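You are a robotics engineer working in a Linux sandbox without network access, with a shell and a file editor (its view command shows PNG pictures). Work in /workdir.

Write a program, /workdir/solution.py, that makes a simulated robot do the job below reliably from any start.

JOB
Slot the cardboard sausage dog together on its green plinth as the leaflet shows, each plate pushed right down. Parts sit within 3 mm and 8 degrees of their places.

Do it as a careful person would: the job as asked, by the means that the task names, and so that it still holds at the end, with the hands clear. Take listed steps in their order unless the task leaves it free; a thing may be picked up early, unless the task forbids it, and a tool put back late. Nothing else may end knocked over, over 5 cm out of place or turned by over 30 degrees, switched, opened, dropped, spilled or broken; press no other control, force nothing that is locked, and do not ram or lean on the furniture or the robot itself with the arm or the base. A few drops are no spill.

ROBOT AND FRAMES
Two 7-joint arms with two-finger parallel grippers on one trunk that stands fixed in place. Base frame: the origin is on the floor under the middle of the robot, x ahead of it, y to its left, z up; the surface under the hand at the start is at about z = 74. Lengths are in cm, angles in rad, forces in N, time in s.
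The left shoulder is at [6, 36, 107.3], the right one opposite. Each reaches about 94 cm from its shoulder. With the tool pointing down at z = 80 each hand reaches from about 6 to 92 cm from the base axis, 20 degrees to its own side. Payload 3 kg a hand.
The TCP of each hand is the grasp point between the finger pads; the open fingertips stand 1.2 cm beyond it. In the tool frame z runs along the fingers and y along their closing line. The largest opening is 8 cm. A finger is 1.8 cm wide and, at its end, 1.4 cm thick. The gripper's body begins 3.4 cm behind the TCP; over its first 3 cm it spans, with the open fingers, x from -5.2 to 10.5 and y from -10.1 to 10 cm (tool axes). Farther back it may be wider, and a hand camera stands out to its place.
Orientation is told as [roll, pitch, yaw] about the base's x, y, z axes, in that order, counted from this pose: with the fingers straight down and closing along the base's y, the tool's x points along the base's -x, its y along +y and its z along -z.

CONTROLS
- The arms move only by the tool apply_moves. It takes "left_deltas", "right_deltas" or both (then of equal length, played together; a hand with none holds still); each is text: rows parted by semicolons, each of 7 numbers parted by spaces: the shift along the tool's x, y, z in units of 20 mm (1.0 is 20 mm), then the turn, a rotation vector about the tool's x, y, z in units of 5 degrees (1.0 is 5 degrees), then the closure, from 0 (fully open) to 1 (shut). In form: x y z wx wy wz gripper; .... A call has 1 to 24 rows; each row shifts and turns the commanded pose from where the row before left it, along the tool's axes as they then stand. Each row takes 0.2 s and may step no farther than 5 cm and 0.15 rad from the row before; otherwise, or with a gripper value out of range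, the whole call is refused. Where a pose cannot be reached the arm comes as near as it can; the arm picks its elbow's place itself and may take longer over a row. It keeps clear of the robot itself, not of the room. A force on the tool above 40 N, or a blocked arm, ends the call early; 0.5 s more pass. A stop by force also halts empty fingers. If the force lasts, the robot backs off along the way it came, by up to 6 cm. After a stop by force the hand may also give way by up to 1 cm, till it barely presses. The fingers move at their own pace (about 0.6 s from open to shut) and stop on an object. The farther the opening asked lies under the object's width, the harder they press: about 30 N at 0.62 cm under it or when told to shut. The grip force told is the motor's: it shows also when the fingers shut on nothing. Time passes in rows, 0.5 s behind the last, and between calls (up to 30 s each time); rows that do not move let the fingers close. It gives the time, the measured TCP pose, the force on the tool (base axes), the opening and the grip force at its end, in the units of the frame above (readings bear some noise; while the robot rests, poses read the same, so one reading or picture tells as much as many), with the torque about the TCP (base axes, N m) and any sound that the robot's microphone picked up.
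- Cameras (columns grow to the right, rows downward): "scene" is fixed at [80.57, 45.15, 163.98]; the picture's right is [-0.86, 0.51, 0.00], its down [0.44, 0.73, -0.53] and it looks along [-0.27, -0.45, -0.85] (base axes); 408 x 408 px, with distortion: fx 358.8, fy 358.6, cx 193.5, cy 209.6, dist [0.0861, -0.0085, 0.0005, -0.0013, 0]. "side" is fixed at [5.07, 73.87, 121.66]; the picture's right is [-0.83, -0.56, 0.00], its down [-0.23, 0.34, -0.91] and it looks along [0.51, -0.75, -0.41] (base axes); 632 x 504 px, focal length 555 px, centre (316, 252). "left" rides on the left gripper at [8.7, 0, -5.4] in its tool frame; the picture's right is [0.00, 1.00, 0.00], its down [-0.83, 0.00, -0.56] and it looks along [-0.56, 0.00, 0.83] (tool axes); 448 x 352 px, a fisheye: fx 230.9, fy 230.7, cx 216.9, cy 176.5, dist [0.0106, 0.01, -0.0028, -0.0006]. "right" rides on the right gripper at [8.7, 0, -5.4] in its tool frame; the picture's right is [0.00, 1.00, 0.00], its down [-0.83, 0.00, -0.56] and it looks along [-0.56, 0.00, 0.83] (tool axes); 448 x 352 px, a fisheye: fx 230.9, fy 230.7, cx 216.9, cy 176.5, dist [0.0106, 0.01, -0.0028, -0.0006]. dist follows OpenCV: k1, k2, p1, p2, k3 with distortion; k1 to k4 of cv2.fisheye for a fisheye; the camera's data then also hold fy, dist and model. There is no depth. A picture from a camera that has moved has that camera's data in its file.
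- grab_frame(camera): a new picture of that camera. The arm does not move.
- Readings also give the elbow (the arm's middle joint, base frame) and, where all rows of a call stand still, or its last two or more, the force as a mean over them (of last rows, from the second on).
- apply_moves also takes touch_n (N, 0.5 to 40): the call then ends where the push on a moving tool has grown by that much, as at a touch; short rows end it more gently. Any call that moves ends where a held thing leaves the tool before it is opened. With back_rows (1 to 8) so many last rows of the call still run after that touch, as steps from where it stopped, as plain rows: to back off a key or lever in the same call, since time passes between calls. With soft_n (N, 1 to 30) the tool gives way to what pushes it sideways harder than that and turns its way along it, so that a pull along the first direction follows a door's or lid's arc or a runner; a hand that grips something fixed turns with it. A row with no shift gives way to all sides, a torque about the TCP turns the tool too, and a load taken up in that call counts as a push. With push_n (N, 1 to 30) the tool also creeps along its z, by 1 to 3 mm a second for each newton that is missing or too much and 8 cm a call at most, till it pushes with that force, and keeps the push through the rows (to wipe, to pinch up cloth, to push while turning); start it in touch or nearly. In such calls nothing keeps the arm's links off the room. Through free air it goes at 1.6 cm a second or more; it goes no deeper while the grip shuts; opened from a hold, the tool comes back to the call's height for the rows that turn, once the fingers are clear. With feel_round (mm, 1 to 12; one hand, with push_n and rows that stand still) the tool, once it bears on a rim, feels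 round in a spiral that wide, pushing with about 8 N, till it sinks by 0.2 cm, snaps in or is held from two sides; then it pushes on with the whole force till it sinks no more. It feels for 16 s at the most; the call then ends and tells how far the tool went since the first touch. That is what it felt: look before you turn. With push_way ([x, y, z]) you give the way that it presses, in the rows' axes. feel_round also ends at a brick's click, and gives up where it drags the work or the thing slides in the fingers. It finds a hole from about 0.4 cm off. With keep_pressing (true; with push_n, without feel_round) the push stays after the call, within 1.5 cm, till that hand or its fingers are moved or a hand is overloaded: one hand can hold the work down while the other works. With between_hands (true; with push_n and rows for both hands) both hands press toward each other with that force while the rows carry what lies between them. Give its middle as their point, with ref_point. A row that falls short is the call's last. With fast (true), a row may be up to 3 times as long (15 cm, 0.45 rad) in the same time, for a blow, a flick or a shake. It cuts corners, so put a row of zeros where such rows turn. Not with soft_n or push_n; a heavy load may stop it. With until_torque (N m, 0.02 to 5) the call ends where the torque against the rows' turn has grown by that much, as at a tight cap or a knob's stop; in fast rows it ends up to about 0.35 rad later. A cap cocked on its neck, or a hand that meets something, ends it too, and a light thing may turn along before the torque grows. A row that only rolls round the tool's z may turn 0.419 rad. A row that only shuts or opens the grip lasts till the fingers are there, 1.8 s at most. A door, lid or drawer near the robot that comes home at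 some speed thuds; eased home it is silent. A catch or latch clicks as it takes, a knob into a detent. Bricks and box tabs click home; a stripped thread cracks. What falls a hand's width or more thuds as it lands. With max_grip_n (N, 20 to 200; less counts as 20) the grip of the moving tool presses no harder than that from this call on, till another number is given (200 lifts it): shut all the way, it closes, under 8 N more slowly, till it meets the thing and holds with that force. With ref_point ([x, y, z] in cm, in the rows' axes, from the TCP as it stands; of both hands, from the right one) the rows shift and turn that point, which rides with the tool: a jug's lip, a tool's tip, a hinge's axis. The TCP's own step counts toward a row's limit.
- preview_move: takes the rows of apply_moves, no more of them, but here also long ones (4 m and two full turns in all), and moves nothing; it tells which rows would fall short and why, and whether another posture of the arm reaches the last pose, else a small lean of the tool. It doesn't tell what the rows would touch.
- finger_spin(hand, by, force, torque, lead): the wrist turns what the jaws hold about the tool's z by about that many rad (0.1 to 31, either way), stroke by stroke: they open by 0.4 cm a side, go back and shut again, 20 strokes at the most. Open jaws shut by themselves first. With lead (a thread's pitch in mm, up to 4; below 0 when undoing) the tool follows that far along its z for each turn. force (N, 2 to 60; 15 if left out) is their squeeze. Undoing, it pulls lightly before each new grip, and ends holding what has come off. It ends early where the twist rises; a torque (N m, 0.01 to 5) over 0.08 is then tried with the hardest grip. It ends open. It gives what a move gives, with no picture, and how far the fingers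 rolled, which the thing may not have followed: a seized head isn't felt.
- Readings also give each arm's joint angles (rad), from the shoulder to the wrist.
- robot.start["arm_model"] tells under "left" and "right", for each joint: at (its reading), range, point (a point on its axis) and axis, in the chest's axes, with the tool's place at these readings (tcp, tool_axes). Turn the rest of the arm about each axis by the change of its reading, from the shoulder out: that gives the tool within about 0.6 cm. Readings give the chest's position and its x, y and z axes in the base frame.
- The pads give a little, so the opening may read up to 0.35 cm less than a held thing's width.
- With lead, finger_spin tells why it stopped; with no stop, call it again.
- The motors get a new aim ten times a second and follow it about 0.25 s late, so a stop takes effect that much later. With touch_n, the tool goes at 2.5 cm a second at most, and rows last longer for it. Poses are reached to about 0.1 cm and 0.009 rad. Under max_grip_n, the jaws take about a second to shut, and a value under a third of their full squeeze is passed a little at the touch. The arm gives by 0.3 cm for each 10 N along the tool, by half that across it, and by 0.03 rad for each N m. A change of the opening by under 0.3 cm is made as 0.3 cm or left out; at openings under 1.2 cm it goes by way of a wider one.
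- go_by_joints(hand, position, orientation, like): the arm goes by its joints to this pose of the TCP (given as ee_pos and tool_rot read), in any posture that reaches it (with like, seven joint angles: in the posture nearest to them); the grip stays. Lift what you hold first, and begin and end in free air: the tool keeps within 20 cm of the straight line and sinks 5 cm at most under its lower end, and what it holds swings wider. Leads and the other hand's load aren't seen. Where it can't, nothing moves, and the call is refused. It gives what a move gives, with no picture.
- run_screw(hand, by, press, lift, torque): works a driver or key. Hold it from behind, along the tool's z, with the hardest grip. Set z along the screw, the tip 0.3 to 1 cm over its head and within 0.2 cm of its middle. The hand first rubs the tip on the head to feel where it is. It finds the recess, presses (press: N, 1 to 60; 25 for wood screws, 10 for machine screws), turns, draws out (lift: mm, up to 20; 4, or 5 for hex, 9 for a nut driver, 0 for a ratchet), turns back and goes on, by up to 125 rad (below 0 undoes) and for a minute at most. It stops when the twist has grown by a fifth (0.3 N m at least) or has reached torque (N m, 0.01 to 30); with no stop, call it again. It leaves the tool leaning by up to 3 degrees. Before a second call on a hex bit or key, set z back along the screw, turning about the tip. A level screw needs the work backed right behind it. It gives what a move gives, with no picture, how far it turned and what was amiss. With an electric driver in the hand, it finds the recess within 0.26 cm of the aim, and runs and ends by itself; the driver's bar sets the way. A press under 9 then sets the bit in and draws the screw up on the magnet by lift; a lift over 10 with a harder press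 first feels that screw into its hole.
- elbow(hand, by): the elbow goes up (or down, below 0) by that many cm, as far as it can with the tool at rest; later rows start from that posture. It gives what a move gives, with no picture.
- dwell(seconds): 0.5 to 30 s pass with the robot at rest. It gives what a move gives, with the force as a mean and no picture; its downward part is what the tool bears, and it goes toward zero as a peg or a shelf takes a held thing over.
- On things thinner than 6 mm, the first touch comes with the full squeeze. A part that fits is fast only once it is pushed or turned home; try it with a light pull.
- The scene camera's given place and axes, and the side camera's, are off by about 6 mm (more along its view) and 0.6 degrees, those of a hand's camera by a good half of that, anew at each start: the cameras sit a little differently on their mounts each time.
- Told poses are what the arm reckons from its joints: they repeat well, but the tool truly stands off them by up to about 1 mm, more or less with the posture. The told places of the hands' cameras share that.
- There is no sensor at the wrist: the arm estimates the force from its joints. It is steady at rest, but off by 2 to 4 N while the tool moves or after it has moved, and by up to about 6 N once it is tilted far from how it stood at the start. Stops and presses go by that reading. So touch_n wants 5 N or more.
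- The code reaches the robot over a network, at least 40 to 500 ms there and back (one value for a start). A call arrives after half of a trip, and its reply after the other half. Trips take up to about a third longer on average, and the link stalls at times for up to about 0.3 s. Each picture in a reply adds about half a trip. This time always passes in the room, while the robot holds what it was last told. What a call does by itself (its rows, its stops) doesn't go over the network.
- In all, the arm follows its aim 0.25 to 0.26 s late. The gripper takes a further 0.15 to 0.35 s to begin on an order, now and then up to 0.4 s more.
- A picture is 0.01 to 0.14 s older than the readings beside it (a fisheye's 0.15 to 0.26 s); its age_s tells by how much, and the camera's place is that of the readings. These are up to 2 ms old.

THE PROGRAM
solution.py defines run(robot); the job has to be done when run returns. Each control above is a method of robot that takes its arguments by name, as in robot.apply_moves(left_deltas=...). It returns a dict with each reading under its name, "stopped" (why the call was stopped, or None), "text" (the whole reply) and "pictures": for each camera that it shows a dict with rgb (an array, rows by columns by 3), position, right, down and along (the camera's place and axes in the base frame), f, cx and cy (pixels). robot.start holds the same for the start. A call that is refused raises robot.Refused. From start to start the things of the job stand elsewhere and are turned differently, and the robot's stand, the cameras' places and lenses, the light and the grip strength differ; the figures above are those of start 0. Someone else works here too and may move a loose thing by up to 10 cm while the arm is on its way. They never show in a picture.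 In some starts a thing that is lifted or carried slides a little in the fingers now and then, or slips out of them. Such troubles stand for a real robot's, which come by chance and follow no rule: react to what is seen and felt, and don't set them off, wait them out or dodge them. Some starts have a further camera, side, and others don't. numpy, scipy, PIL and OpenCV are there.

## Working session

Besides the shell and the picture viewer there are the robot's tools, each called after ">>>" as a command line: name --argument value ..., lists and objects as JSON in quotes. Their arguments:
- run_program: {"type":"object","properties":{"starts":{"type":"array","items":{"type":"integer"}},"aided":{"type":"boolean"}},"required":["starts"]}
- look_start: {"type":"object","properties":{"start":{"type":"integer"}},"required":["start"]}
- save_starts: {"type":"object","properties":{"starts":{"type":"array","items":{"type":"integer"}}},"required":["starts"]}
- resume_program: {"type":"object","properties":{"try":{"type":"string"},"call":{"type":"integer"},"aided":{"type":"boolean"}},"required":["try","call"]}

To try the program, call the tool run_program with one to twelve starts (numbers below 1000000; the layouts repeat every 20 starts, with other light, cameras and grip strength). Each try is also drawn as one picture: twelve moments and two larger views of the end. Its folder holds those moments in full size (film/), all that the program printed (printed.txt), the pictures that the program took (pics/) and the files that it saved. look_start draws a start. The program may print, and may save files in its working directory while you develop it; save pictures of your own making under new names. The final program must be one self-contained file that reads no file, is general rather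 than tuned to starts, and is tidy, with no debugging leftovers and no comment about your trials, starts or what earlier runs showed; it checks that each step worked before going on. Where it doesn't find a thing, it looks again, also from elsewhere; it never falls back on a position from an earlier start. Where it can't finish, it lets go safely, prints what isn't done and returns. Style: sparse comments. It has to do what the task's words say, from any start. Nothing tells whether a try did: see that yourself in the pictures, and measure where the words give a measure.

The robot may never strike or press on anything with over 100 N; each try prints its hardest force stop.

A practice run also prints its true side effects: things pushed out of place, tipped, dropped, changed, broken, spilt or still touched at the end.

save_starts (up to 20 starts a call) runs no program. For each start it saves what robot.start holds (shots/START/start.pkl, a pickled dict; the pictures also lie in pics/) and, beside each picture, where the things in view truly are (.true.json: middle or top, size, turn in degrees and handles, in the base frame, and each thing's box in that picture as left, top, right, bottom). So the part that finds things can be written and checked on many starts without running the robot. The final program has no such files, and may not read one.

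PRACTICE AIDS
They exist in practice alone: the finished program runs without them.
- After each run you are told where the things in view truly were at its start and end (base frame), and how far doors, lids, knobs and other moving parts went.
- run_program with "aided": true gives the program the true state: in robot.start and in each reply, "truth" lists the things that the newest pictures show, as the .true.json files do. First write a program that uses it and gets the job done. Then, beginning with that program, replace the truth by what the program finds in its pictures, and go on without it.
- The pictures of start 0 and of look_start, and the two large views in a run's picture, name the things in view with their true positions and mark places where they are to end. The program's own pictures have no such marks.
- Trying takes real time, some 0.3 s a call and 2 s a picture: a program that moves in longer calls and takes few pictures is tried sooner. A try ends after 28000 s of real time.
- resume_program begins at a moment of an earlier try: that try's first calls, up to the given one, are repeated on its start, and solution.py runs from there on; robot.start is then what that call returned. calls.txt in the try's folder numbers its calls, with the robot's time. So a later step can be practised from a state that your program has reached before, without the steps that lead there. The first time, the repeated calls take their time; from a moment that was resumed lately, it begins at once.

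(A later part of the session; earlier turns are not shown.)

```bash
cd /workdir; sed -n 520,840p src/e_job.py
```

```text
        while height > seat.free and tries:
            trial = target @ pose(tries.pop(0))
            arm.go(raised(arm.aim, arm.p[2] - arm.aim[2, 3] + 0.4), stride=0.5)
            reached = self.sink(arm, seat, trial, height + 0.4)
            if reached < max(height - 0.4, seat.free):
                target, height, tries = trial, reached, seat.offsets(reached)
        if height > seat.free:
            arm.go(raised(arm.aim, max(entry + 2 - height, 1)), stride=0.5)
            raise Trouble(f'the {part.shape.name} does not go into its slot')

    def let_go(self, arm, T, resting=True):
        part = arm.load
        if resting:
            arm.go(raised(arm.aim, arm.p[2] - arm.aim[2, 3]))
        arm.set_opening(0.95)
        part.T, part.stray = T, False
        arm.go(arm.aim @ pose(-(HOLDS[part.shape][1] + 0.8) * UP), stride=0.7)
        return part

    def press(self, arm, top):
        """Bears down with the shut fingers where they should meet a plate; gives how far above that they stay."""
        arm.closure = 1
        arm.go(raised(top, 1.2), rest=2)
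        arm.move(*(raised(top, z) for z in (0.5, 0.2, -0.1, -0.4)), stride=0.5, touch_n=12)
        note('  press', round(arm.p[2] - top[2, 3], 2), arm.force)  # DBG
        return arm.p[2] - top[2, 3]

    def push_down(self, arm, seat):
        """Pushes a plate right down; tells whether it ends at the height of its seat."""
        height = self.press(arm, top_of(self.dog[seat], seat.aside))
        arm.go(raised(arm.aim, 2), stride=1)
        truth(arm, self.dog[seat], '  final')  # DBG
        return abs(height) < 0.25

    def steady(self):
        """The right hand bears on the last rib, so that work on the overhanging head does not tip the dog."""
        if self.steadied:
            return
        self.park(self.left)
        top = turned(top_of(self.dog[LAST_RIB]), 0.87)
        self.right.closure = 1
        self.travel(self.right, raised(top, 3.5))
        self.steadied = True
        if abs(self.press(self.right, top @ pose((0, 0, TIP), (0, -0.38, 0)) @ pose((-0.9, 0, -TIP)))) > 0.35:
            raise Trouble('the dog is not where it stood', self.plinth.p)

    def gap_to_racks(self, T):
        """How far the dog on a plinth at T stays from the middle of any plate that has to be taken beside it."""
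        spine = carry(T, grid(np.linspace(-21.7, 15.4, 40), [0]))
        gaps = [9]
        for part in self.waiting:
            if part.shape not in (LEG, BODY):
                Q = carry(inv(part.T), spine)
                gaps += list(Q[abs(Q[:, 2]) < 11.5, 0] * np.sign(carry(inv(part.T), T[:3, 3])[0]))
        return min(gaps)

    def make_room(self, arm, seat):
        """Slides the plinth by the leg in it, by little, if the dog would stand in the way of the hands."""
        def cost(T, shift, yaw):
            strain = max(a.stretch(T @ s.place @ grip_of(s.shape)) for a, s in zip(self.arms, SEATS))
            return 20 * max(5.7 - self.gap_to_racks(T), 0) + 20 * max(strain - 67, 0) + abs(shift) + 20 * abs(yaw)

        before = self.plinth.T
        if self.room_made or self.gap_to_racks(before) > 5.4:
            return
        self.room_made = True
        options = [(turned(shifted(before, (0, shift, 0)), yaw), shift, yaw)
                   for shift, yaw in product(np.arange(-4.25, 4.3, 0.25), np.radians(np.arange(-24, 25, 4)))]
        best, shift, yaw = min(options, key=lambda option: cost(*option))
        note('room', round(self.gap_to_racks(before), 2), shift, np.degrees(yaw), round(self.gap_to_racks(best), 2))  # DBG
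        start = raised(arm.aim, arm.p[2] - arm.aim[2, 3] + 0.15)
        end = best @ inv(before) @ start
        self.plinth.T = best
        arm.go(start, *slid(start, (end - start)[:3, 3], yaw), stride=0.6)
        arm.go(*(raised(turned(end, 0.018 * (-1) ** k), 0.2 * k) for k in range(5) for _ in range(3)),
               raised(end, 1.5), raised(end, 3))
        self.insert(arm, seat)

    # ------------------------------------------------------------ plates that have slid or fallen

    def touch_down(self, arm, T):
        """Lowers the held plate onto a flat top, and learns from that how far it hangs down."""
        part = arm.load
        goal = T @ inv(part.held)
        self.travel(arm, raised(goal, 3.2))
        if arm.move(raised(goal, -1.5), stride=0.4, touch_n=6):
            raise Trouble(f'the {part.shape.name} met nothing to stand on', T[:3, 3])
        note('  touch', arm.p[2] - goal[2, 3])  # DBG
        part.held = part.held @ pose((0, goal[2, 3] - arm.p[2] + 0.07, 0))

    def shelve(self, arm):
        """Stands the held plate where either hand can take it afresh: a leg on the plinth, the rest in the holder."""
        part = arm.load
        self.make_way(arm)
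        if part.shape is not BODY and part.held[0, 0] < 0:
            part.held = part.held @ FLIP
        yaw = 0 if arm is self.right or part.shape is BODY else np.pi
        if part.shape is LEG:
            T = levelled(self.plinth.T @ upright((0, 0, 0), -np.pi / 2))
            self.touch_down(arm, T)
        else:
            def room(seat):
                T = self.target(seat)
                tool = T @ grip_of(seat.shape)
                near = min(np.linalg.norm((p.hull - T[:3, 3])[:, :2], axis=1).min() for p in self.plates)
                tight = max(0.3 - clearance(tool, 2, self.obstacles(self.holder)), 0)
                return min(near, 12) - max(max(a.stretch(tool) for a in self.arms) - 64, 0) - 10 * tight

            self.holder = self.holder or self.locate(HOLDER)
            seat = max((Seat(part.shape, HOLDER, upright((x, 0, -1.15), yaw), (1.15,) * 3)
                        for x in ((0,) if part.shape is BODY else (-4, 0, 4))), key=room)
            if part.stray:
                self.touch_down(arm, self.target(seat) @ pose((0, 1.15, 0.9)))
            self.insert(arm, seat)
            T, part.sunk = self.target(seat), 1.3
        self.waiting.append(self.let_go(arm, T))

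    def novelty(self, tool, load=None):
        """Zero for a new way of getting at a place, and less for each time that it was tried before."""
        changes = [inv(T) @ tool for T, loaded in self.tried if loaded == bool(load)]
        return -1.5 * sum(np.linalg.norm(d[:3, 3]) < 1 and np.linalg.norm(turn_of(d)) < 0.2 for d in changes)

    def ways_out(self, part, points):
        """The level shifts after which nothing is in the way of lifting a plate, the best first."""
        plate, tall = cKDTree(carry(part.T, part.shape.face[::2])), points[points[:, 2] > self.floor + 1.9]

        def free(P, shifts):
            met = [np.sum(plate.query(P - d, distance_upper_bound=0.4)[0] < 0.4) for d in (0.4 * UP, *shifts)]
            return max(met) <= 1.3 * met[0] + 1

        def cost(shift):
            return 0.3 * np.linalg.norm(shift) - min(around.query((part.hull + shift)[:, :2])[0].min(), 2)

        around = cKDTree(tall[:, :2])
        sunk = part.normal[2] < 0.5 and np.any(part.hull[:, 2] < self.ground(part.hull) - 0.5)
        shifts = [0 * UP] + [flat(0 * UP, k * np.pi / 6)[:3, 0] * r for r in (1.5, 3, 5, 7) for k in range(12)]
        return [s for s in sorted(shifts[:1 if sunk else None], key=cost)
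                if free(points, np.linspace(0, s, 12) + 0.4 * UP) and free(tall, s + np.linspace(UP, 12 * UP, 23))]

    def best_grip(self, part):
        """The arm, the kind of grip, its pose and opening and the way out that suit a stray plate best; or None."""
        points, options = self.surroundings(part), []
        ways = self.ways_out(part, points)
        for merit, kind, tool, opening in grips_on(part):
            if (room := clearance(tool, opening, points)) > 0.15:
                merit += min(room, 0.6) + self.novelty(tool)
                options += [(merit - 0.2 * arm.strain(tool) - 0.01 * arm.stretch(tool) - 0.05 * abs(arm.twist(tool)),
                             arm, kind, tool, opening) for arm in self.arms if arm.strain(tool) < 7]
        note('   options', len(options), 'ways', len(ways))  # DBG
        for _, arm, kind, tool, opening in sorted(options, key=lambda option: -option[0])[:80]:
            for shift in ways:
                path = [*run_in(tool), tool, *slid(raised(tool, 0.4), shift, 0, 3),
                        *(shifted(tool, shift + z * UP) for z in (2, 4, 6, 9, 12))]
                if all(clearance(T, opening, points) > 0.1 for T in path):
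                    self.make_way(arm)
                    if arm.can_reach(*path):
                        return arm, kind, tool, opening, shift
                    break
        return None

    def approach(self, arm, tool, short):
        """Comes in along the fingers of a hand that may lean, and stays short of the pose."""
        self.tried.append((tool, bool(arm.load)))
        above, start = run_in(tool)
        self.travel(arm, above)
        arm.go(start, tool @ pose(-short * UP), stride=1.5, rest=1)

    def back_out(self, arm):
        arm.go(*run_in(arm.aim)[::-1], stride=1.5)

    def stand_up(self, arm, part):
        """Grips a leaning plate by its faces; it is first righted about its foot, which may be caught in a groove."""
        foot, jaw = part.hull[part.hull[:, 2].argmin()], arm.T[:3, 1]
        over_foot = shifted(arm.aim, jaw * ((foot - arm.p) @ jaw))
        if part.normal[2] > 0.15 and clearance(over_foot, arm.opening, self.surroundings(part)) > 0.1:
            note('  righting', (foot - arm.p) @ jaw)  # DBG
            arm.move(over_foot, stride=0.4, touch_n=8)
        arm.shut_on(part, 0.25, 0.6, max_grip_n=200)
        part.T = about(arm.p, turn_onto(part.normal, jaw * np.sign(part.normal @ jaw))) @ part.T
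        part.T = shifted(part.T, jaw * ((arm.p - part.p) @ jaw) + (foot[2] - part.hull[:, 2].min()) * UP)

    def pick_up(self, part, arm, kind, tool, opening, shift):
        """Takes a stray plate as it lies."""
        note('  grip', arm.side, part.shape.name, kind, tool[:3, 3], tool[:3, 2], heading(tool), opening, shift)  # DBG
        self.make_way(arm)
        arm.closure = 1 - opening / 8
        self.approach(arm, tool, TIP + 1 - carry(inv(tool), part.hull)[:, 2].min())
        arm.settle(arm.aim)
        if not arm.move(tool @ pose((0 if kind == 'faces' else 0.6) * UP), stride=0.3, touch_n=6):
            arm.go(arm.aim @ pose(-0.06 * UP))
        note('  down', (inv(tool) @ arm.T)[2, 3], arm.stop)  # DBG
        if (inv(tool) @ arm.T)[2, 3] < -0.55:
            self.back_out(arm)
            raise Trouble(f'the fingers do not get down beside the {part.shape.name}', part.centre)
        if kind == 'faces':
            self.stand_up(arm, part)
        else:
            arm.shut_on(part, opening - 3, opening - 0.3, max_grip_n=20)
        note('  shut', arm.opening)  # DBG
        part.held = inv(arm.T) @ part.T
        self.draw_out(arm, part, *(shifted(arm.aim, 0.4 * UP + k * shift) for k in (0, 1) if shift.any()))
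        arm.go(raised(arm.aim, 8), raised(tool_down(arm.p, heading(arm.T)), 11), stride=2)

    def shifts_of(self, part, points):
        """Ways in which a plate can slide, those that end where there is room to grip it first."""
        low, high = part.hull[:, 2].min(), part.hull[:, 2].max()
        shadow = cKDTree(carry(part.T, part.shape.face[::3])[:, :2])
        things = np.vstack([points[(points[:, 2] > self.floor + 0.5) & (points[:, 2] < high - 0.15)],
                            *(board.skin for board in self.boards)])
        tall = points[points[:, 2] > self.floor + 3]
        grips = list(grips_on(Part(part.shape, part.laid()), np.arange(12) * np.pi / 6, (0,), (0, -0.22, 0.85)))

        def met(shift):
            return things[shadow.query((things - shift)[:, :2], distance_upper_bound=0.5)[0] < 0.5, 2]

        options, at_first = [], np.sum(met(0) > low + 0.3)
        for length, angle in product((1.5, 3, 5, 7, 10), np.arange(24) * np.pi / 12):
            shift = flat((0, 0, 0), angle)[:3, 0] * length
            blocked = any(np.sum(met(k * shift) > low + 0.3) > at_first * (k < 1) for k in (0.15, 0.3, 0.5, 0.75, 1))
            if self.on_mat(part.centre + shift) and not blocked:
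                there = shift + (met(shift).max(initial=self.floor) + THICK / 2 - part.centre[2]) * UP
                rooms = [(merit, clearance(shifted(tool, there), width, points)) for merit, _, tool, width in grips]
                gains = [merit + min(room, 1.5) - 0.06 * length for merit, room in rooms if room > 0.2]
                crowding = np.exp(-np.sum((tall - part.centre - shift)[:, :2] ** 2, 1) / 18).sum()
                options.append((max(gains, default=-10 - crowding), shift))
        return [shift for _, shift in sorted(options, key=lambda option: -option[0])]

    def pushes_on(self, part):
        """Ways to push a plate along by its edge: the shift, and the poses of the shut fingers."""
        points, face = self.surroundings(part), carry(part.T, part.shape.face)
        for aside, shift in product((0, 2, -2), self.shifts_of(part, points)):
            frame = flat(part.centre * (1, 1, 0), np.arctan2(shift[1], shift[0])) @ pose((0, aside, 0))
            Q, P, length = carry(inv(frame), face), carry(inv(frame), points), np.linalg.norm(shift)
            if not np.any(abs(Q[:, 1]) < 0.3):
                continue
            Q = Q[abs(Q[:, 1]) < 1.6]
            back, _, height = Q[Q[:, 0].argmin()]
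            below = (abs(P[:, 1]) < 2) & (P[:, 0] > back - 4) & (P[:, 0] < back + length) & (P[:, 2] < height)
            tip = (back - 2.1, 0, P[below, 2].max(initial=self.floor) + 0.1)
            for lean, k in product(LEANS, (0, 6, 3, 9, 1, 5, 7, 11, 2, 4, 8, 10)):
                start = frame @ on_tips(tip, k * np.pi / 6, lean)
                path = [shifted(start, t * shift) for t in np.linspace(0, 1 + 1 / length, 6)]
                if (all(clearance(T, 0, points) > 0.2 for T in (*path, *run_in(start), *run_in(path[-1])))
                        and clearance(start, 0, part.skin) > 0.1 and not self.novelty(start)):
                    yield shift, path

    def nudge(self, part):
        """Pushes a plate that cannot be gripped to a better place; tells whether there was a way."""
        for shift, path in self.pushes_on(part):
            start = path[0]
            arm = min(self.arms, key=lambda a: max(a.strain(T) for T in path) + 0.01 * a.stretch(start))
            if arm.strain(start) < 7:
                self.make_way(arm)
                if arm.can_reach(*run_in(start), *path):
                    break
        else:
            return False
        note('nudge', arm.side, part.shape.name, part.centre, shift, start[:3, 3], start[:3, 2], heading(start))  # DBG
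        arm.closure = 1
        self.approach(arm, start, 1.5)
        self.waiting.remove(part)
        touched = not arm.move(start @ pose(0.3 * UP), stride=0.3, touch_n=6)
        rise = arm.p[2] - start[2, 3] + 0.1 if touched else 0
        arm.go(raised(start, rise))
        arm.move(raised(path[-1], rise), stride=0.45, touch_n=8)
        note('  nudged', touched, rise, arm.p - path[-1][:3, 3], arm.stop, arm.force)  # DBG
        self.back_out(arm)
        self.look_again(part.centre + shift)
        return True

    def slide_dog(self, T, lag=0.06):
        """Slides the dog by its tail to put the plinth at T; the pads give, so it lags behind the hand's turn."""
        body, plinth = self.dog[SPINE], self.plinth
        grips = [levelled(body.T) @ TAIL @ flat(0 * UP, a) for a in (0, np.pi)]

        def effort(option):
            arm, grip = option
            return max(arm.stretch(X) + 3 * abs(arm.twist(X)) for X in (grip, T @ inv(plinth.T) @ grip))

        arm, grip = min(product(self.arms, grips), key=effort)
        self.make_way(arm)
        arm.closure = 0.7
        self.approach(arm, grip, 0)
        arm.settle(grip)
        arm.shut_on(body, 0.25, 0.6, max_grip_n=200)
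        way = slid(plinth.T, T[:3, 3] - plinth.p, wrap(yaw_of(T) - yaw_of(plinth.T)), 16)
        lead = -lag * np.clip(carry(inv(plinth.T) @ T, (-9.6, 0, 0))[1], -1, 1)
        arm.go(*(raised(turned(X @ inv(plinth.T) @ grip, lead), 0.12) for X in way), stride=0.8, rest=2)
        note('  slid', arm.force, arm.opening)  # DBG
        self.relocate(plinth, T)
        arm.set_opening(2.4)
        self.back_out(arm)
        self.follow(self.views_round(arm, plinth.p), plinth)
        truth(None, self.dog[SPINE])  # DBG

    def step_aside(self, part):
        """Slides the dog away from a plate that it hems in, or turns it for a hand to lean in to one on the plinth."""
        if SPINE not in self.dog:
            return False
        plinth, before = self.plinth, self.plinth.T
        rides = plinth.carries(part.centre) and part.hull[:, 2].min() > self.floor + 1
        moving = [plinth, *self.dog.values()]
        dog = carry(inv(before), np.vstack([p.skin[::2] for p in moving]))
        points = self.obstacles(*moving, part if rides else None)
        rest, (x, y, _) = cKDTree(points), carry(inv(before), part.centre)
        leaning = on_tips((x, np.copysign(2.5, y), 0), np.copysign(np.pi / 2, y), 0.8)

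        def met(T):
            return np.sum(rest.query(carry(T, dog), distance_upper_bound=0.7)[0] < 0.7)

        def trouble(tool, opening):
            return min(arm.strain(tool) for arm in self.arms) + 9 * (clearance(tool, opening, points) < 0.3)

        def gain(T):
            gap = np.linalg.norm((carry(T, dog) - part.centre)[:, :2], axis=1).min()
            return (-trouble(T @ leaning, 6) if rides else min(gap, 9)) - 0.1 * np.linalg.norm((T - before)[:3, 3])

        shifts, yaws = (range(-9, 10, 3), range(-75, 76, 15)) if rides else (range(-4, 5, 2), range(-24, 25, 6))
        ways = [slid(before, shift, np.radians(yaw), 8) for shift, yaw in product(grid(shifts, shifts), yaws)]
        for way in sorted(ways, key=lambda way: -gain(way[-1])):
            T = way[-1]
```

```bash
cd /workdir; sed -n 840,1120p src/e_job.py; cat dev/t_full.py; cat dev/harness.py
```

```text
            T = way[-1]
            if gain(T) < gain(before) + 1.5:
                break
            if not met(T) and max(map(met, way)) <= met(before) and trouble(T @ SPINE.place @ TAIL, 2.4) < 5:
                note('step aside', gain(before), gain(T), T[:3, 3] - plinth.p, np.degrees(yaw_of(T) - yaw_of(before)))  # DBG
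                if self.dog_place is None:
                    self.dog_place = before
                self.waiting.remove(part)
                self.slide_dog(T)
                if rides:
                    part.T = plinth.T @ inv(before) @ part.T
                    self.waiting.append(part)
                else:
                    self.look_again(part.centre)
                return True
        return False

    def step_back(self):
        for lag in (0.06, 0.12, 0.18):
            if self.dog_place is not None:
                self.slide_dog(self.dog_place, lag)
                if abs(wrap(yaw_of(self.dog_place) - yaw_of(self.plinth.T))) < 0.045:
                    break
        self.dog_place = None

    def lay_flat(self, arm):
        """Lays the held plate down where there is room to take it by its sides."""
        part, points, options = arm.load, self.obstacles(), []
        if self.dog_place is not None:
            back = self.dog_place @ inv(self.plinth.T)
            points = np.vstack([points, *(carry(back, p.skin) for p in (self.plinth, *self.dog.values()))])
        self.make_way(arm)
        spots = carry(self.mat, grid(np.arange(-12, 13, 1.5), np.arange(-33, 34, 1.5)))
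        spots[:, 2] = self.ground(spots)
        higher = {z: cKDTree(points[points[:, 2] > z + 0.2, :2]) for z in set(spots[:, 2])}
        free = np.array([min(higher[p[2]].query(p[:2])[0], 8) - arm.strain(tool_down(p + UP, arm.neutral(pose(p))))
                         - (p[2] > self.floor) * (4 if part.shape is MUZZLE else 1) for p in spots])
        for side in (1, -1):
            tool = tool_down((0, 0, 0), 0)
            normal = side * (tool @ part.held)[:3, 2]
            if normal[2] < -0.1:
                continue
            fall = turn_onto(normal, UP)
            tilt = 0.6 * fall / np.linalg.norm(fall) if normal[2] < 0.6 else 0 * fall
            tool = pose(turn=tilt) @ tool
            hull = carry(tool @ part.held, part.shape.hull)
            lying = Part(part.shape, about(hull[hull[:, 2].argmin()], fall - tilt) @ tool @ part.held)
            origin = lying.centre
            while clearance(tool, 8, grid(range(-12, 13), range(-12, 13), origin[2] - 0.6), 9) < 0.15:
                origin[2] -= 0.2
            lying.T = shifted(lying.T, origin - lying.centre - 0.5 * UP)
            _, _, pinch, opening = next(grips_on(lying, (0,)))
            for k, yaw in product(np.argsort(-free)[:150], np.arange(12) * np.pi / 6):
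                spot = spots[k]
                W = flat(spot + 0.7 * UP, yaw) @ pose(-origin)
                outline = carry(W, lying.hull)
                if np.any(self.ground(0.85 * outline + 0.15 * spot) != spot[2]):
                    continue
                near = points[np.linalg.norm((points - spot)[:, :2], axis=1) < 24]
                rooms = [higher[spot[2]].query(outline[:, :2])[0].min(),
                         clearance(W @ tool, min(arm.opening + 3, 8), near), clearance(W @ pinch, opening, near)]
                strain = arm.strain(W @ tool) + min(a.strain(W @ pinch) for a in self.arms)
                merit = 2 * min(*rooms, 1.5) + 0.3 * free[k] - strain + self.novelty(W @ tool, part)
                options.append((merit, W @ tool, spot))
        options.sort(key=lambda option: -option[0])
        goal, spot = next((o[1:] for o in options[:40] if arm.can_reach(*run_in(o[1]), o[1])), options[0][1:])
        note('lay flat', spot, goal[:3, 2], heading(goal), options[0][0])  # DBG
        self.approach(arm, goal, 5)
        arm.move(goal, stride=0.5, touch_n=6)
        arm.set_opening(min(arm.opening + 3, 8))
        arm.go(arm.aim @ pose(-3 * UP), stride=0.7)
        self.back_out(arm)
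        self.look_again(spot)

    def hand_over(self, giver):
        """Turns a plate that is held by its sides upright, and takes it by its faces with the other hand."""
        taker, part = self.other(giver), giver.load
        self.make_way(giver)
        way = np.array([0.17, -giver.sign * 0.985, 0])
        lying = tool_down((0, 0, 0), 0) @ part.held
        down = tool_down((0, 0, 0), np.arctan2(way[1], way[0]) - np.arctan2(lying[1, 1], lying[0, 1]))
        level = pose(turn=np.pi / 2 * np.cross(way, UP)) @ down
        spot = np.array([46, self.middle, self.floor + 23]) - carry(level @ part.held, part.shape.centre) * (1, 1, 0)
        self.travel(giver, shifted(down, spot))
        try:
            giver.go(shifted(level, spot), rest=1)
            part.T = levelled(giver.T @ part.held)
            if part.shape is not BODY and part.T[0, 0] > 0:
                part.T = part.T @ FLIP
            grip = grip_of(part.shape, HOLDS[BODY] if part.shape is BODY else (0, 0.37 * part.shape.height))
            goal = shifted(part.T @ grip, -0.08 * way)
            taker.closure = 0.7
            taker.go(raised(taker.aim, goal[2, 3] + 5 - taker.p[2]), raised(goal, 5))
            taker.go(goal, stride=0.6, touch_n=10)
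            taker.settle(goal)
            taker.shut_on(part, 0.25, 0.6, max_grip_n=200)
            note('  handed', taker.opening, giver.opening, taker.force, giver.force)  # DBG
            giver.set_opening(min(giver.opening + 1.6, 8))
            taker.load, part.held = part, inv(grip)
            giver.go(giver.aim @ pose(-3 * UP), stride=1)
        finally:
            aside = tool_down((50, self.middle + taker.sign * 30, taker.p[2] + 3), 0)
            taker.go(raised(taker.aim, 3), aside)
            giver.go(shifted(down, spot))

    def put_right(self, arm):
        """Gets a plate that is held in some other way than it should be out of the hand."""
        part = arm.load
        part.stray = True
        upright_in_fingers = arm.opening < 0.7 and part.held[2, 1] < -0.93
        (self.shelve if upright_in_fingers else self.lay_flat)(arm)

    def rescue(self, part):
        """Brings a stray plate one step nearer to standing ready; tells whether there was a way."""
        arm, copy = self.nearest(part.centre), Part(part.shape, part.T)
        self.make_way(arm)
        arm.closure = 1
        views = self.views_of(arm, tool_down(part.centre, np.arctan2(part.normal[1], part.normal[0] + 0.1) + np.pi / 2))
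        others = [p for p in self.plates if p is not part]
        fit_stray(views, copy, others, (5, 3, 2))
        note('rescue', arm.side, part.shape.name, evidence(views, copy, others), copy.centre, copy.T[:3, 1], copy.T[:3, 2])  # DBG
        truth(None, copy)  # DBG
        if evidence(views, copy, others) > 0.55:
            part.T = copy.T
        elif self.absent(views, part):
            self.waiting.remove(part)
            raise Trouble(f'the {part.shape.name} is not where it lay', part.centre)
        grip = self.best_grip(part)
        if not grip or self.misses > 1:
            self.misses = 0
            moved = self.step_aside(part) or self.nudge(part)
            if moved or not grip:
                return moved
        arm, kind = grip[:2]
        self.misses += 1
        self.pick_up(part, *grip)
        self.misses = 0
        if self.dog_place is not None:
            self.lay_flat(arm)
            self.step_back()
        elif kind == 'sides':
            self.hand_over(arm)
            self.put_right(self.other(arm))
        else:
            self.put_right(arm)
        return True

    # ------------------------------------------------------------ building

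    def fetch(self, seat):
        """Gives the arm that holds a plate for the seat."""
        for _ in range(8):
            parts = [p for p in self.waiting if p.shape is seat.shape]
            shelved = any(not p.stray and not self.side_of(p.p) for p in parts)
            if shelved or not any(self.rescue(p) for p in parts if p.stray):
                break
        parts = [p for p in self.waiting if p.shape is seat.shape and not p.stray]
        if parts or seat in self.dog:
            self.step_back()
        if seat in self.dog:
            return None
        goal = raised(self.target(seat) @ grip_of(seat.shape), 4)
        able = [self.left] if seat in OVERHANGING or seat is SPINE else self.arms
        able = [arm for arm in able if arm.stretch(goal) < Arm.REACH]
        if not able or not parts:
            raise Trouble(f'no {seat.shape.name} is to be had' if able else 'the dog is out of reach')
        near = min(able, key=lambda a: a.stretch(goal))
        part = max(parts, key=lambda p: (not self.side_of(p.p), near.sign * p.p[1]))
        arm = self.side_of(part.p) or near
        if arm not in able:
            self.take(arm, part)
            self.shelve(arm)
            arm = near
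        if seat in OVERHANGING and self.side_of(part.p):
            self.steady()
        self.take(arm, part)
        return arm

    def fill(self, seat):
        arm = self.fetch(seat)
        if not arm:
            return
        self.insert(arm, seat)
        if not self.dog:
            self.make_room(arm, seat)
        part = self.dog[seat] = self.let_go(arm, self.target(seat), resting=not seat.release)
        if not (seat.release and self.push_down(arm, seat)):
            self.make_way(arm)
            if not self.check(self.views_of(arm, part.T @ grip_of(part.shape)), seat):
                del self.dog[seat]
                raise Trouble(f'the {part.shape.name} does not sit in its slot', part.p)

    def inspect(self):
        body, arm = self.dog[SPINE], self.left
        self.make_way(arm)
        arm.closure = 0
        spots = [tool_down(carry(body.T, (x, 13, 2)), yaw_of(body.T) + np.pi / 2 + yaw)
                 for x, yaw in ((-17, -0.9), (-12, 0.8), (-3, -0.8), (3, 0.8))]
        views = [self.view_from(arm, arm.within_reach(T)) for T in spots]
        copy = Part(BODY, body.T)
        if fit(views, [copy], (0.2, 0.1, 0.2, 0.02, 0.02, 0.005), [p for p in self.plates if p is not body]) < 0.45:
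            raise Trouble('the dog is not where it stood', self.plinth.p)
        self.relocate(body, copy.T)
        for seat in SEATS[:2:-1]:
            if not self.check(views, seat):
                top = top_of(self.dog[seat], seat.aside)
                arm = self.left if seat in OVERHANGING else self.nearest(top[:3, 3])
                self.make_way(arm)
                if seat in OVERHANGING:
                    self.steady()
                arm.closure = 1
                self.travel(arm, raised(top, 4))
                if not self.push_down(arm, seat):
                    raise Trouble(f'the {seat.shape.name} does not sit in its slot', self.dog.pop(seat).p)

    def recover(self, trouble):
        self.unsteady()
        for arm in self.arms:
            if arm.load and not arm.stop:
                arm.move(rest=1)
            if cramped := 'reach' in str(arm.stop):
                arm.move(raised(turned(arm.T, -0.3 * arm.twist(arm.T)), 1))
            if not arm.load and -0.995 < arm.T[2, 2] < -0.5:
                self.back_out(arm)
            if cramped and not arm.load:
                self.park(arm)
                arm.unwind(0)
        if trouble.place is not None or self.missing:
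            self.look_again(trouble.place)
        for arm in self.arms:
            if arm.load:
                self.put_right(arm)

    def build(self):
        """Tells whether the dog is complete."""
        trouble, setbacks = None, []
        while setbacks.count(len(self.dog)) < ATTEMPTS:
            try:
                if self.mat is None:
                    self.survey()
                    checkpoint(self)  # DBG
                elif trouble:
                    self.recover(trouble)
                while seat := next((s for s in SEATS if s not in self.dog), None):
                    self.fill(seat)
                    self.tried.clear()
                    checkpoint(self)  # DBG
                self.inspect()
                return True
            except Exception as setback:
                trouble = setback if isinstance(setback, Trouble) else Trouble(repr(setback))
                setbacks.append(len(self.dog))
                print('Setback:', trouble)
                note('BUG', traceback.format_exc()[-700:]) if trouble is not setback else 0  # DBG
                setback_seen(self, trouble)  # DBG
        return False

    def withdraw(self):
        """Puts down whatever is still held and clears both hands away."""
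        for arm in self.arms[::-1]:
            with suppress(Exception):
                if arm.load:
                    self.put_right(arm)
            with suppress(Exception):
                if arm.load:
                    arm.move(raised(arm.aim, self.floor + 2 - arm.p[2]), stride=0.5, touch_n=6)
                    arm.set_opening(8)
        with suppress(Exception):
            self.step_back()
        for arm in self.arms[::-1]:
            with suppress(Exception):
                self.park(arm)


def run(robot):
    job = Job(robot)
    done = job.build()
    job.withdraw()
    unfilled = ', '.join(seat.shape.name for seat in SEATS if seat not in job.dog)
    print('The dog is complete.' if done else f'Not done: {unfilled or "the final check"}.')

def run(robot):
    J=begin(robot)
    if 'SETUP' in globals():
        CH['rng']=np.random.default_rng(int(abs(np.sum(robot.start['left_joint angles']))*1e4)+SEED); CH.update(SETUP)
    import builtins; g=globals(); g['print']=lambda *a,**k: None
    try:
        if 'BLOB' in g: J.recover(Trouble('resumed',g.get('PLACE')))
        r='DONE' if J.build() else 'GAVE UP'
        J.withdraw(); J.left.look()
    except BaseException as e:
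        r=repr(e)[:150]; note('EXC',repr(e),'' if isinstance(e,Enough) else traceback.format_exc()[-900:]); checkpoint(J)
    builtins.print(r,len(J.dog),PX.n,round(PX.t),'drops',CH['n'])
    for t in PX.truth: note(t)

import pickle,time,base64,zlib,copyreg,io,traceback
np.set_printoptions(precision=2,suppress=True,linewidth=200)
SHAPES={s.name:s for s in (*KIT,PLINTH,HOLDER,RACK)}
class Proxy:
    def __init__(s,r,n=0): s.r=r; s.n=n; s.start=r.start; s.Refused=r.Refused; s.truth={}; s.t=0
    def __getattr__(s,k):
        f=getattr(s.r,k)
        def g(**kw):
            s.n+=1; out=f(**kw); s.t=out.get('t',s.t)
            if out.get('truth'): s.truth=out['truth']
            if out.get('sound'): builtins.print('   SOUND',s.n,out['sound'],file=LOG,flush=True)
            return out
        return g
PX=None; VIEWS=[]; LOG=None
import builtins
def note(*a): builtins.print(f'[{PX.n} {PX.t:.0f}s]',*[round(x,2) if isinstance(x,float) else x for x in a],file=LOG,flush=True)
class Pk(pickle.Pickler):
    def persistent_id(s,o):
        if isinstance(o,(Plate,Board)): return o.name
        if isinstance(o,Proxy): return 'robot'
        if isinstance(o,Seat) and o in SEATS: return f'seat{SEATS.index(o)}'
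        return None
    def reducer_override(s,o):
        if type(o).__name__ in('Job','Arm','Camera','Part','View'): return (Obj,(type(o).__name__,),o.__dict__)
        return NotImplemented
def Obj(n): return object.__new__(globals()[n])
class Up(pickle.Unpickler):
    def persistent_load(s,n): return PX if n=='robot' else SEATS[int(n[4:])] if n[:4]=='seat' else SHAPES[n]
    def find_class(s,m,n): return Obj if n=='Obj' else super().find_class(m,n)
def dump(o,name):
    import sys,types
    m=sys.modules.setdefault(Obj.__module__,types.ModuleType(Obj.__module__)); m.Obj=Obj
    with open(name,'wb') as f: Pk(f).dump(o)
def checkpoint(J): dump((J,PX.n),f'ck_{PX.n:04d}.pkl'); note('checkpoint',len(J.dog)); until(J)
def until(J):
    if len(J.dog)>=globals().get('UNTIL',99): globals()['UNTIL']=99; raise Enough('until')
def restore(robot,blob):
    global PX,LOG
    LOG=open('log.txt','w'); PX=Proxy(robot)
    if isinstance(blob,list):
        def off(b):
            J,n=Up(io.BytesIO(base64.b64decode(b[0]))).load()
            return sum(np.abs(a.T[:3,3]-robot.start[a.side+'_ee_pos']).sum()+np.abs(getattr(a,'joints',0)-np.array(robot.start[a.side+'_joint angles'])).sum() for a in J.arms)
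        blob,globals()['UNTIL']=min(blob,key=off)
    J,PX.n=Up(io.BytesIO(base64.b64decode(blob))).load()
    for a in J.arms: a.read(robot.start)
    migrate(J)
    return J
def migrate(J):
    if 'mat' not in J.__dict__:
        J.racks=[]; J.tried=[]; J.dog_place=None; J.place_racks()
        for a in J.arms: a.posture=np.array([0.25,0,0.09,2.2,0,0.95,0.3])
    for a in J.arms: a.robot=PX
def begin(robot):
    global PX,LOG
    if 'BLOB' in globals(): return restore(robot,BLOB)
    LOG=open('log.txt','w'); PX=Proxy(robot); return Job(PX)
_look=Arm.look
def look(arm):
    v=_look(arm)
    dump(dict(pic={**v.picture,'rgb':None},rgb=zlib.compress(np.asarray(v.picture['rgb'],np.uint8).tobytes()),tool=v.tool,opening=v.opening,side=arm.side,truth=PX.truth,camera=v.camera),f'v_{PX.n:04d}.pkl')
    return v
Arm.look=look
def true_of(part,T=None):
    sh=part.shape
    if not PX.truth or sh is HOLDER: return None,None
    mid=(0,0,-.7) if sh is PLINTH else (*((sh.outline.min(0)+sh.outline.max(0))/2),0)
    c=carry(part.T if T is None else T,mid); ts=[t for t in PX.truth if sh.name in t['name']]
    if not ts: return None,None
    t=min(ts,key=lambda t:np.linalg.norm(t['centre']-c))
    return t,t['centre']-c
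def truth(arm,part,label='  true-est'):
    t,d=true_of(part)
    if t: note(label,part.shape.name,d,'dyaw',round((t['yaw']-np.degrees(yaw_of(part.T))+90)%180-90,1),'tilt',t['tilt'])
def gap(arm,host,seat):
    t,d=true_of(arm.load,arm.T@arm.load.held); th,dh=true_of(host)
    if t and th: note('    held true-est',d,'tilt',t['tilt'],'minus host',d-dh)
def setback_seen(J,t):
    note('SETBACK',str(t)[:110],t.place); checkpoint(J)
    if 'chaos' not in str(t) and 'slipped' not in str(t): CH['extra']+=1
    if CH['extra']>CH['most']: raise Enough('stuck')
class Enough(BaseException): pass
CH=dict(p={},n=0,max=0,armed=None,rng=None,extra=0,most=4)
_take=Job.take; _move=Arm.move; _shelve=Job.shelve
def take(J,arm,part):
    if CH['max']:
        if CH['n']>=CH['max'] and CH.get('stop'): raise Enough('all recovered')
        if CH['n']<CH['max'] and CH['rng'].random()<CH['p'].get(part.shape,CH['p'][None]): CH['armed']=(part,int(CH['rng'].integers(0,12)))
    _take(J,arm,part)
    if CH['armed']: CH['live']=True
def move(arm,*goals,stride=4.0,rest=0,**o):
    if CH.get('live') and arm.load and goals and 'touch_n' not in o:
        path=arm.steps(goals,stride); k=int(CH['rng'].integers(0,len(path))); CH['armed']=None; CH['live']=False; CH['n']+=1
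        part=arm.load; rows=[]
        path=(path+[path[-1]]*3)[:k+3]
        for i,T in enumerate(path):
            d=inv(arm.aim)@T; arm.aim=T
            rows.append(' '.join(f'{v:.5f}' for v in (*d[:3, 3] / 2, *np.degrees(turn_of(d)) / 5, 1 if i<k else 0.8)))
        for i in range(-(-len(rows)%24),len(rows),24): arm.read(arm.robot.apply_moves(**{arm.side+'_deltas':'; '.join(rows[max(i,0):i+24])}))
        arm.aim=arm.T; arm.load=None; arm.closure=0.8
        raise Trouble(f'chaos: dropped {part.shape.name} at row {k}',path[-2][:3,3])
    return _move(arm,*goals,stride=stride,rest=rest,**o)
Job.take=take; Arm.move=move
```

```bash
cd /workdir; cat src/d_arm.py; cat src/c_find.py
```

```text
# ---------------------------------------------------------------- moving

def clearance(tool, opening, points, beyond=TIP - 0.25):
    """How far a hand that comes along its fingers stays from the points that lie above its fingertips."""
    q, w = carry(inv(tool), points), opening / 2
    q = q[q[:, 2] < beyond]
    q[:, 1] = abs(q[:, 1])
    boxes = (((-0.9, w, -4), (0.9, w + 1.5, TIP)), ((-1.1, w, -4), (1.1, w + 2.4, -0.4)),
             ((-3.3, -1, -25), (3.3, 10.2, -3.4)), ((0, -1, -25), (10.5, 2, -3.4)),
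             ((-5.3, -1, -25), (0, 1.6, -4.3)), ((-5.5, -1, -25), (5.5, 5.5, -9)))
    return min(np.maximum(low - q, q - high).max(1).min(initial=9) for low, high in boxes)


class Arm:
    REACH = 69.5

    def __init__(self, robot, side):
        self.robot, self.side = robot, side
        self.sign = 1 if side == 'left' else -1
        self.read(robot.start)
        self.camera = Camera(robot.start['pictures'][side], self.T)
        self.aim = self.T
        self.closure = float(np.clip(1 - self.opening / 8, 0, 1))
        self.shoulder = np.array(robot.start['arm_model'][side]['point'][0]) + robot.start['chest position']
        self.posture = self.joints
        self.load = None

    def read(self, reply):
        self.T = tool_down(reply[self.side + '_ee_pos'], 0)
        self.T[:3, :3] = Rotation.from_euler('xyz', reply[self.side + '_tool_rot']).as_matrix() @ self.T[:3, :3]
        self.opening, self.joints = reply[self.side + '_gripper_width'], np.array(reply[self.side + '_joint angles'])
        self.stop = reply.get('stopped') or next((f'{key}: {reply[key]}' for key in reply if 'of reach' in key), None)
        self.force = np.array(reply[self.side + '_contact_force'])  # DBG

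    @property
    def p(self):
        return self.T[:3, 3]

    def stretch(self, T):
        """How far the wrist would be from the shoulder; the arm is straight at 72."""
        d = carry(inv(T), self.shoulder) + 20.7 * UP
        return np.hypot(d[2], np.hypot(d[0], d[1]) - 8.8)

    def neutral(self, T):
        """The heading at which the wrist is in the middle of its range."""
        x, y, _ = carry(T, -20.7 * UP) - self.shoulder
        return np.arctan2(y, x) - 0.785 * self.sign

    def twist(self, T):
        return wrap(heading(T) - self.neutral(T))

    def strain(self, T):
        """Zero for a pose that is easy to reach; it grows towards the limits of the arm and the wrist."""
        return max(self.stretch(T) - 64, 0) + 15 * max(abs(self.twist(T)) - 2.3, 0)

    def within_reach(self, T, stretch=67):
        """The pose, drawn in towards the shoulder and turned as far as need be."""
        way = (self.shoulder - T[:3, 3]) * (1, 1, 0)
        while self.stretch(T) > stretch:
            T = shifted(T, way / np.linalg.norm(way))
        return turned(T, np.clip(self.twist(T), -2.5, 2.5) - self.twist(T))

    def steps(self, goals, stride):
        """Poses from the present aim through the goals; the wrist turns the way that its joint allows."""
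        T, out = self.aim, []
        for goal in goals:
            a, b = (self.neutral(X) + self.twist(X) for X in (T, goal))
            lean = turn_of(inv(T) @ pose(turn=(a - b) * UP) @ goal)
            shift = goal[:3, 3] - T[:3, 3]
            n = int(max(np.linalg.norm(shift) / stride, (abs(b - a) + np.linalg.norm(lean)) / 0.14)) + 1
            for k in np.arange(1, n + 1) / n:
                X = pose(turn=k * (b - a) * UP) @ T @ pose(turn=k * lean)
                X[:3, 3] = T[:3, 3] + k * shift
                out.append(X)
            T = goal
        return out

    def rows(self, path):
        steps = (inv(a) @ b for a, b in zip([self.aim, *path], path))
        rows = ((*d[:3, 3] / 2, *np.degrees(turn_of(d)) / 5, self.closure) for d in steps)
        return {self.side + '_deltas': '; '.join(' '.join(f'{v:.5f}' for v in row) for row in rows)}

    def can_reach(self, *goals):
        if any(self.strain(T) > 7 for T in goals):
            return False
        path = self.steps(goals, 6)
        reply = self.robot.preview_move(**self.rows(path[::-(len(path) // 24 + 1)][::-1]))
        note('   preview', reply['text'][:130]) if 'short' in reply['text'] else 0  # DBG
        return not any('fall short' in key for key in reply)

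    def move(self, *goals, stride=4.0, rest=0, **options):
        """Goes through the goals; tells whether it got there without a stop."""
        path = self.steps(goals, stride)
        path += [path[-1] if path else self.aim] * rest
        for i in range(0, len(path), 24):
            self.read(self.robot.apply_moves(**self.rows(path[i:i + 24]), **options))
            self.aim = path[i:i + 24][-1]
            if self.stop:
                self.aim = self.T
            if self.load and (self.opening < 0.2 or f'({self.side} hand): the held thing left' in str(self.stop)):
                part, self.load = self.load, None
                raise Trouble(f'the {part.shape.name} slipped out of the fingers', self.p)
            if self.stop:
                return False
        if rest and np.linalg.norm(self.p - self.aim[:3, 3]) > 0.25:  # the other hand's stops can shift the aim
            note('   resync', self.side, self.p - self.aim[:3, 3])  # DBG
            self.aim = self.T
        return True

    def go(self, *goals, **options):
        if not self.move(*goals, **options):
            raise Trouble(f'the {self.side} arm was stopped: {self.stop}')

    def unwind(self, slack=1.8):
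        """Takes the posture of the start again if the shoulder's joints have wound up; this needs free air."""
        note('   joints', self.side, self.joints)  # DBG
        if abs(self.joints - self.posture)[[0, 2]].max() > slack:
            note('unwind', self.side, self.joints)  # DBG
            with suppress(self.robot.Refused):
                self.read(self.robot.go_by_joints(hand=self.side, position=self.p.tolist(), like=self.posture.tolist(),
                                                  orientation=[0.0, 0.0, float(wrap(heading(self.T)))]))
                self.aim = self.T
            note('unwound', self.joints, self.stop, self.p)  # DBG

    def settle(self, goal, point=(0, 0, 0)):
        """Brings a point of the tool to where the goal has it, against the play in the joints."""
        for _ in range(4):
            error = carry(goal, point) - carry(self.T, point)
            twist = turn_of(inv(self.T) @ goal)
            if np.linalg.norm(error[:2]) < 0.045 and abs(error[2]) < 0.12 and np.linalg.norm(twist) < 0.008:
                break
            twist *= 0.6 * (np.linalg.norm(twist) > 0.006)
            self.go(shifted(self.aim @ about(point, twist), 0.6 * error))
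        self.aim = goal
        self.settled = (_, error, turn_of(inv(self.T) @ goal))  # DBG

    def set_opening(self, width, **options):
        self.closure = 1 - width / 8
        if width:
            self.load = None
        self.move(rest=2, **options)

    def shut_on(self, part, low, high, **options):
        """Shuts the fingers; they have to stop at an opening between low and high."""
        before = self.opening
        self.set_opening(0, **options)
        if not low < self.opening < high:
            self.set_opening(before)
            self.go(self.aim @ pose(-3 * UP))
            raise Trouble(f'the fingers missed the {part.shape.name}', part.p)

    def look(self):
        picture = self.robot.grab_frame(camera=self.side)['pictures'][self.side]
        if self.load:
            self.load.T = self.T @ self.load.held
        return View(picture, self.camera, self.T, self.opening)


# ---------------------------------------------------------------- finding

class Survey:
    """Colour likeness over the table top, level by level, averaged over several views."""
    STEP = 0.3
    XS, YS = np.arange(28, 96, STEP), np.arange(-54, 66, STEP)

    def __init__(self, views, heights, colours, masks=None, alike=False):
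        masks = masks or [v.clear for v in views]
        X, Y = np.meshgrid(self.XS, self.YS, indexing='ij')
        self.like = {c: np.zeros((len(heights), *X.shape), np.float32) for c in colours}
        for k, z in enumerate(heights):
            P, total = np.stack([X, Y, 0 * X + z], -1), 0.7 if alike else 0.02
            for v, mask in zip(views, masks):
                uv = v.project(P)
                d2 = (P - v.eye) ** 2
                weight = np.minimum(900 / d2.sum(-1), 1) if alike else 2000 * (d2[..., 0] + 4) / d2.sum(-1) ** 2
                weight = weight * v.sample(mask, uv)
                total = total + weight
                for c in colours:
                    self.like[c][k] += weight * v.sample(v.like(c), uv) ** (3 if alike and c != 'cream' else 1)
            for c in colours:
                self.like[c][k] /= total

    def best(self, colour, pattern, yaws, count):
        """The best places (score, x, y, yaw) of a pattern of rows (x, y, level, weight)."""
        pad = int(np.hypot(pattern[:, 0], pattern[:, 1]).max() / self.STEP) + 2
        like = np.pad(self.like[colour], ((0, 0), (pad, pad), (pad, pad)))
        nx, ny = len(self.XS), len(self.YS)
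        top, turn = np.full((nx, ny), -1, np.float32), np.zeros((nx, ny))
        for yaw in yaws:
            cells = np.round(pattern[:, :2] @ flat((0, 0, 0), yaw)[:2, :2].T / self.STEP).astype(int) + pad
            score = np.zeros((nx, ny), np.float32)
            for (i, j), k, w in zip(cells, pattern[:, 2].astype(int), pattern[:, 3].astype(np.float32)):
                score += w * like[k, i:i + nx, j:j + ny]
            turn[score > top] = yaw
            top = np.maximum(top, score)
        out = []
        for _ in range(count):
            i, j = np.unravel_index(top.argmax(), top.shape)
            out.append((top[i, j], self.XS[i], self.YS[j], turn[i, j]))
            top[max(i - 6, 0):i + 7, max(j - 6, 0):j + 7] = -1
        return [c for c in out if c[0] > 0.12]


def signed(rows, inside, outside):
    weight = inside / inside.sum() - outside / outside.sum()
    return np.c_[rows, weight][weight != 0]


def find_board(views, shape, top, others):
    hx, hy = shape.size[:2] / 2
    P = grid(np.linspace(-hx - 0.8, hx + 0.8, 23), (-hy - 0.8, 0.7 - hy, -hy / 3, hy / 3, hy - 0.7, hy + 0.8))
    inside = (abs(P[:, 0]) < hx) & (abs(P[:, 1]) < hy)
    survey = Survey(views, [top], [shape.colour])
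    for _, x, y, yaw in survey.best(shape.colour, signed(P, inside, ~inside), np.radians(np.arange(-180, 0, 3)), 2):
        board = Part(shape, flat((x, y, top), yaw))
        if fit(views, [board], (1, 1, 1, 0.01, 0.01, 0.1), others, (8, 5, 3, 2, 2)) > 0.35:
            board.T = flat(board.p, yaw_of(board.T))
            return board
    return None


LEVELS = np.arange(1.4, 10.1, 0.5)
STANDING = (0.5, 0.15, 0.5, 0.02, 0.1, 0.005)


def coloured_places(survey, shape, yaws, count):
    """Where the colour of a standing plate fills its outline and not the ring around it."""
    step = 0.9 if shape is BODY else 0.4
    xs = np.arange(shape.low[0] - 1, shape.outline[:, 0].max() + 1.2, step)
    x, level = (a.ravel() for a in np.meshgrid(xs, np.arange(len(LEVELS))))
    ring = np.linspace(0, 2 * np.pi, 12, endpoint=False)
    P, ring = np.c_[x, LEVELS[level] - 0.4][:, None], np.c_[np.cos(ring), np.sin(ring)]
    inside = shape.covers(P + 0.2 * ring).all(1)
    outside = shape.covers(P + 1.0 * ring).any(1) & ~shape.covers(P + 0.45 * ring).any(1)
    return survey.best(shape.colour, signed(np.c_[x, 0 * x, level], inside, outside), yaws, count)


def vacant_places(plates):
    """Places in the racks that are not accounted for: the fourth corners of three neighbouring plates."""
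    taken, out = [p.p for p in plates], []
    for plate in plates:
        near = [q - plate.p for q in taken[:len(plates)] if 3 < np.linalg.norm(q - plate.p) < 10]
        for u, w in combinations(near, 2):
            p = plate.p + u + w
            if abs(u @ w) < 10 and all(np.linalg.norm(p - q) > 3 for q in taken):
                taken.append(p)
                out.append((0, *p[:2], yaw_of(plate.T)))
    return out


def places_along(racks, near):
    """Places in the racks' grooves, close to a point."""
    places = [(0, *p[:2], yaw_of(rack.T) - np.pi / 2) for rack in racks
              for p in carry(rack.T, grid((-11.1, -3.7, 3.7, 11.1), np.arange(-7.7, 7.8, 0.55)))]
    return [p for p in places if np.linalg.norm(p[1:3] - near[:2]) < 14]


def confirm(views, shape, places, foot, count, others, least=0.6):
    """Up to count plates of a shape whose outlines show at the given places (score, x, y, yaw)."""
    ranked, found = [], []
    for score, x, y, yaw in places:
        part = Part(shape, upright((x, y, foot), yaw), sunk=1.2)
        near = sorted((v for v in views if faces(v, part) and len(v.outline(part)[0]) > 20),
                      key=lambda v: np.linalg.norm(v.eye - part.p))[:3]
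        if near and (seen := fit(near, [part], STANDING, others, (3, 2, 1.5))) > least:
            ranked.append((score + seen, part))
    for _, part in sorted(ranked, key=lambda r: -r[0]):
        if len(found) < count and all(np.linalg.norm((part.p - o.p)[:2]) > 2.5 for o in [*others, *found]):
            found.append(part)
    return found


def stray_poses(like, origin, shape):
    """Poses in which a plate fills a volume of colour likeness best, found by climbing from random ones."""
    rng = np.random.default_rng(0)
    points = np.vstack([rng.choice(shape.face, 60), rng.choice(shape.ring(0.6), 40)]) - shape.centre
    weights = np.repeat([1 / 60, -0.8 / 40], [60, 40])
    like = np.pad(like.transpose(1, 2, 0), 1)

    def score(p, R):
        cells = ((p[:, None] + points @ R.as_matrix().transpose(0, 2, 1) - origin) / Survey.STEP + 1.5).astype(int)
        return like[tuple(np.clip(cells, 0, np.array(like.shape) - 1).T)].T @ weights

    cells = np.argwhere(like > 0.6 * like.max())
    if not len(cells):
        return []
    R = Rotation.random(60000, rng)
    p = origin + Survey.STEP * (rng.choice(cells, len(R)) - 1) - R.apply(rng.choice(points[:60], len(R)))
    best, radius = score(p, R), np.linalg.norm(points, axis=1).mean()
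    for count, size in zip(np.geomspace(8000, 300, 120).astype(int), np.geomspace(0.7, 0.1, 120)):
        keep = np.argsort(-best)[:count]
        p, R, best = p[keep], R[keep], best[keep]
        q = p + rng.normal(0, size / 2, p.shape)
        S = R * Rotation.from_rotvec(rng.normal(0, size / np.array([2.5, radius, radius]), p.shape))
        new = score(q, S)
        better = new > best
        p[better], best[better] = q[better], new[better]
        R = Rotation.from_quat(np.where(better[:, None], S.as_quat(), R.as_quat()))
    out = []
    for i in np.argsort(-best):
        T = pose(p[i], R[i].as_rotvec())
        if best[i] > 0.1 and all(np.linalg.norm(p[i] - X[:3, 3]) > 2 or abs(T[:3, 2] @ X[:3, 2]) < 0.9 for X in out):
            out.append(T)
            note('   cand', best[i], T[:3, 3], T[:3, 2]) if len(out) < 7 else 0  # DBG
    return [T @ pose(-shape.centre) for T in out[:6]]


def fit_stray(views, part, others, reaches):
    frame = part.T @ pose(part.shape.centre)
    return fit(views, [part], (0.5, 0.5, 0.5, 0.15, 0.15, 0.15), others, reaches, frame)


def evidence(views, part, others):
    """The agreement of the views with a plate, counting for less where little of it shows."""
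    return agreement(views, [part], others) * min(shown(views, part, others) / len(part.shape.points), 1)


def find_stray(views, shape, mat, others, likely=()):
    """A plate that is at one of the likely poses, or stands, leans or lies anywhere; or None."""
    for T in likely:
        part = Part(shape, T, stray=True)
        fit_stray(views, part, others, (4, 2, 1.5))
        note('   likely', evidence(views, part, others))  # DBG
        if evidence(views, part, others) > 0.65:
            return part
    heights = mat[2, 3] + np.arange(0.2, 17, Survey.STEP)
    masks = [v.clear_of(others) * v.over_table(mat) for v in views]
    like = Survey(views, heights, [shape.colour], masks, alike=True).like[shape.colour]
    ranked = []
    for T in stray_poses(like, np.array([Survey.XS[0], Survey.YS[0], heights[0]]), shape):
        for k in range(1 if shape is BODY else 8):
            part = Part(shape, T @ about(shape.centre, k * np.pi / 4 * UP), stray=True)
            fit_stray(views, part, others, (8, 5, 3, 2))
            ranked.append((evidence(views, part, others), part))
        note('   fits', np.array([r[0] for r in ranked[-8:]]))  # DBG
        if max(r[0] for r in ranked) > 0.75:
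            break
    seen, part = max(ranked, key=lambda r: r[0], default=(0, None))
    if seen > 0.4:
        fit_stray(views, part, others, (10, 6, 3, 2))
        if evidence(views, part, others) > (0.62 if shape is MUZZLE else 0.55):
            return part
    return None


def calibrate(views, plinth):
    """Finds how the camera sits from views of the plinth and of the shut fingers; gives the worst view's share."""
    camera, shut = views[0].camera, next(v for v in views if v.opening < 0.3)
    along = np.linspace(-0.6, 0.6, 12)
    pads = [(0.9, y, 0.95) for y in along] + [(0.9, 0.86 * s, z) for s in (1, -1) for z in along]
    pads, outward = carry(shut.tool, pads), np.repeat([(0.0, -1.0), (1.0, 0.0), (-1.0, 0.0)], len(along), 0)
    x = np.r_[camera.mount, plinth.p, yaw_of(plinth.T)]
    prior = np.r_[0.4, 0.4, 0.5, 0.01, 0.01, 0.01]

    def put(x):
        camera.mount, plinth.T = x[:6], flat(x[6:9], x[9])

    for reach in (14, 9, 5, 3, 2, 1.5):
        put(x)
        matches = [v.match(plinth, (), reach) for v in views]
        uv = shut.project(pads)
        offset, ok = shut.find_edges(uv, outward, reach + 3, sign=1)
        edges = uv + offset[:, None] * outward
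        ok[len(along):] &= reach <= 5

        def errors(x):
            put(x)
            return np.concatenate([*(misfit(v, plinth.T, m) for v, m in zip(views, matches)),
                                   np.sum((shut.project(pads) - edges) * outward, 1)[ok], 0.3 * x[:6] / prior])

        x = least_squares(errors, x, loss='cauchy', f_scale=reach / 4, x_scale=np.r_[prior, 1, 1, 1, 0.1]).x
    put(x)
    return min(agreement([v], [plinth]) for v in views)
```

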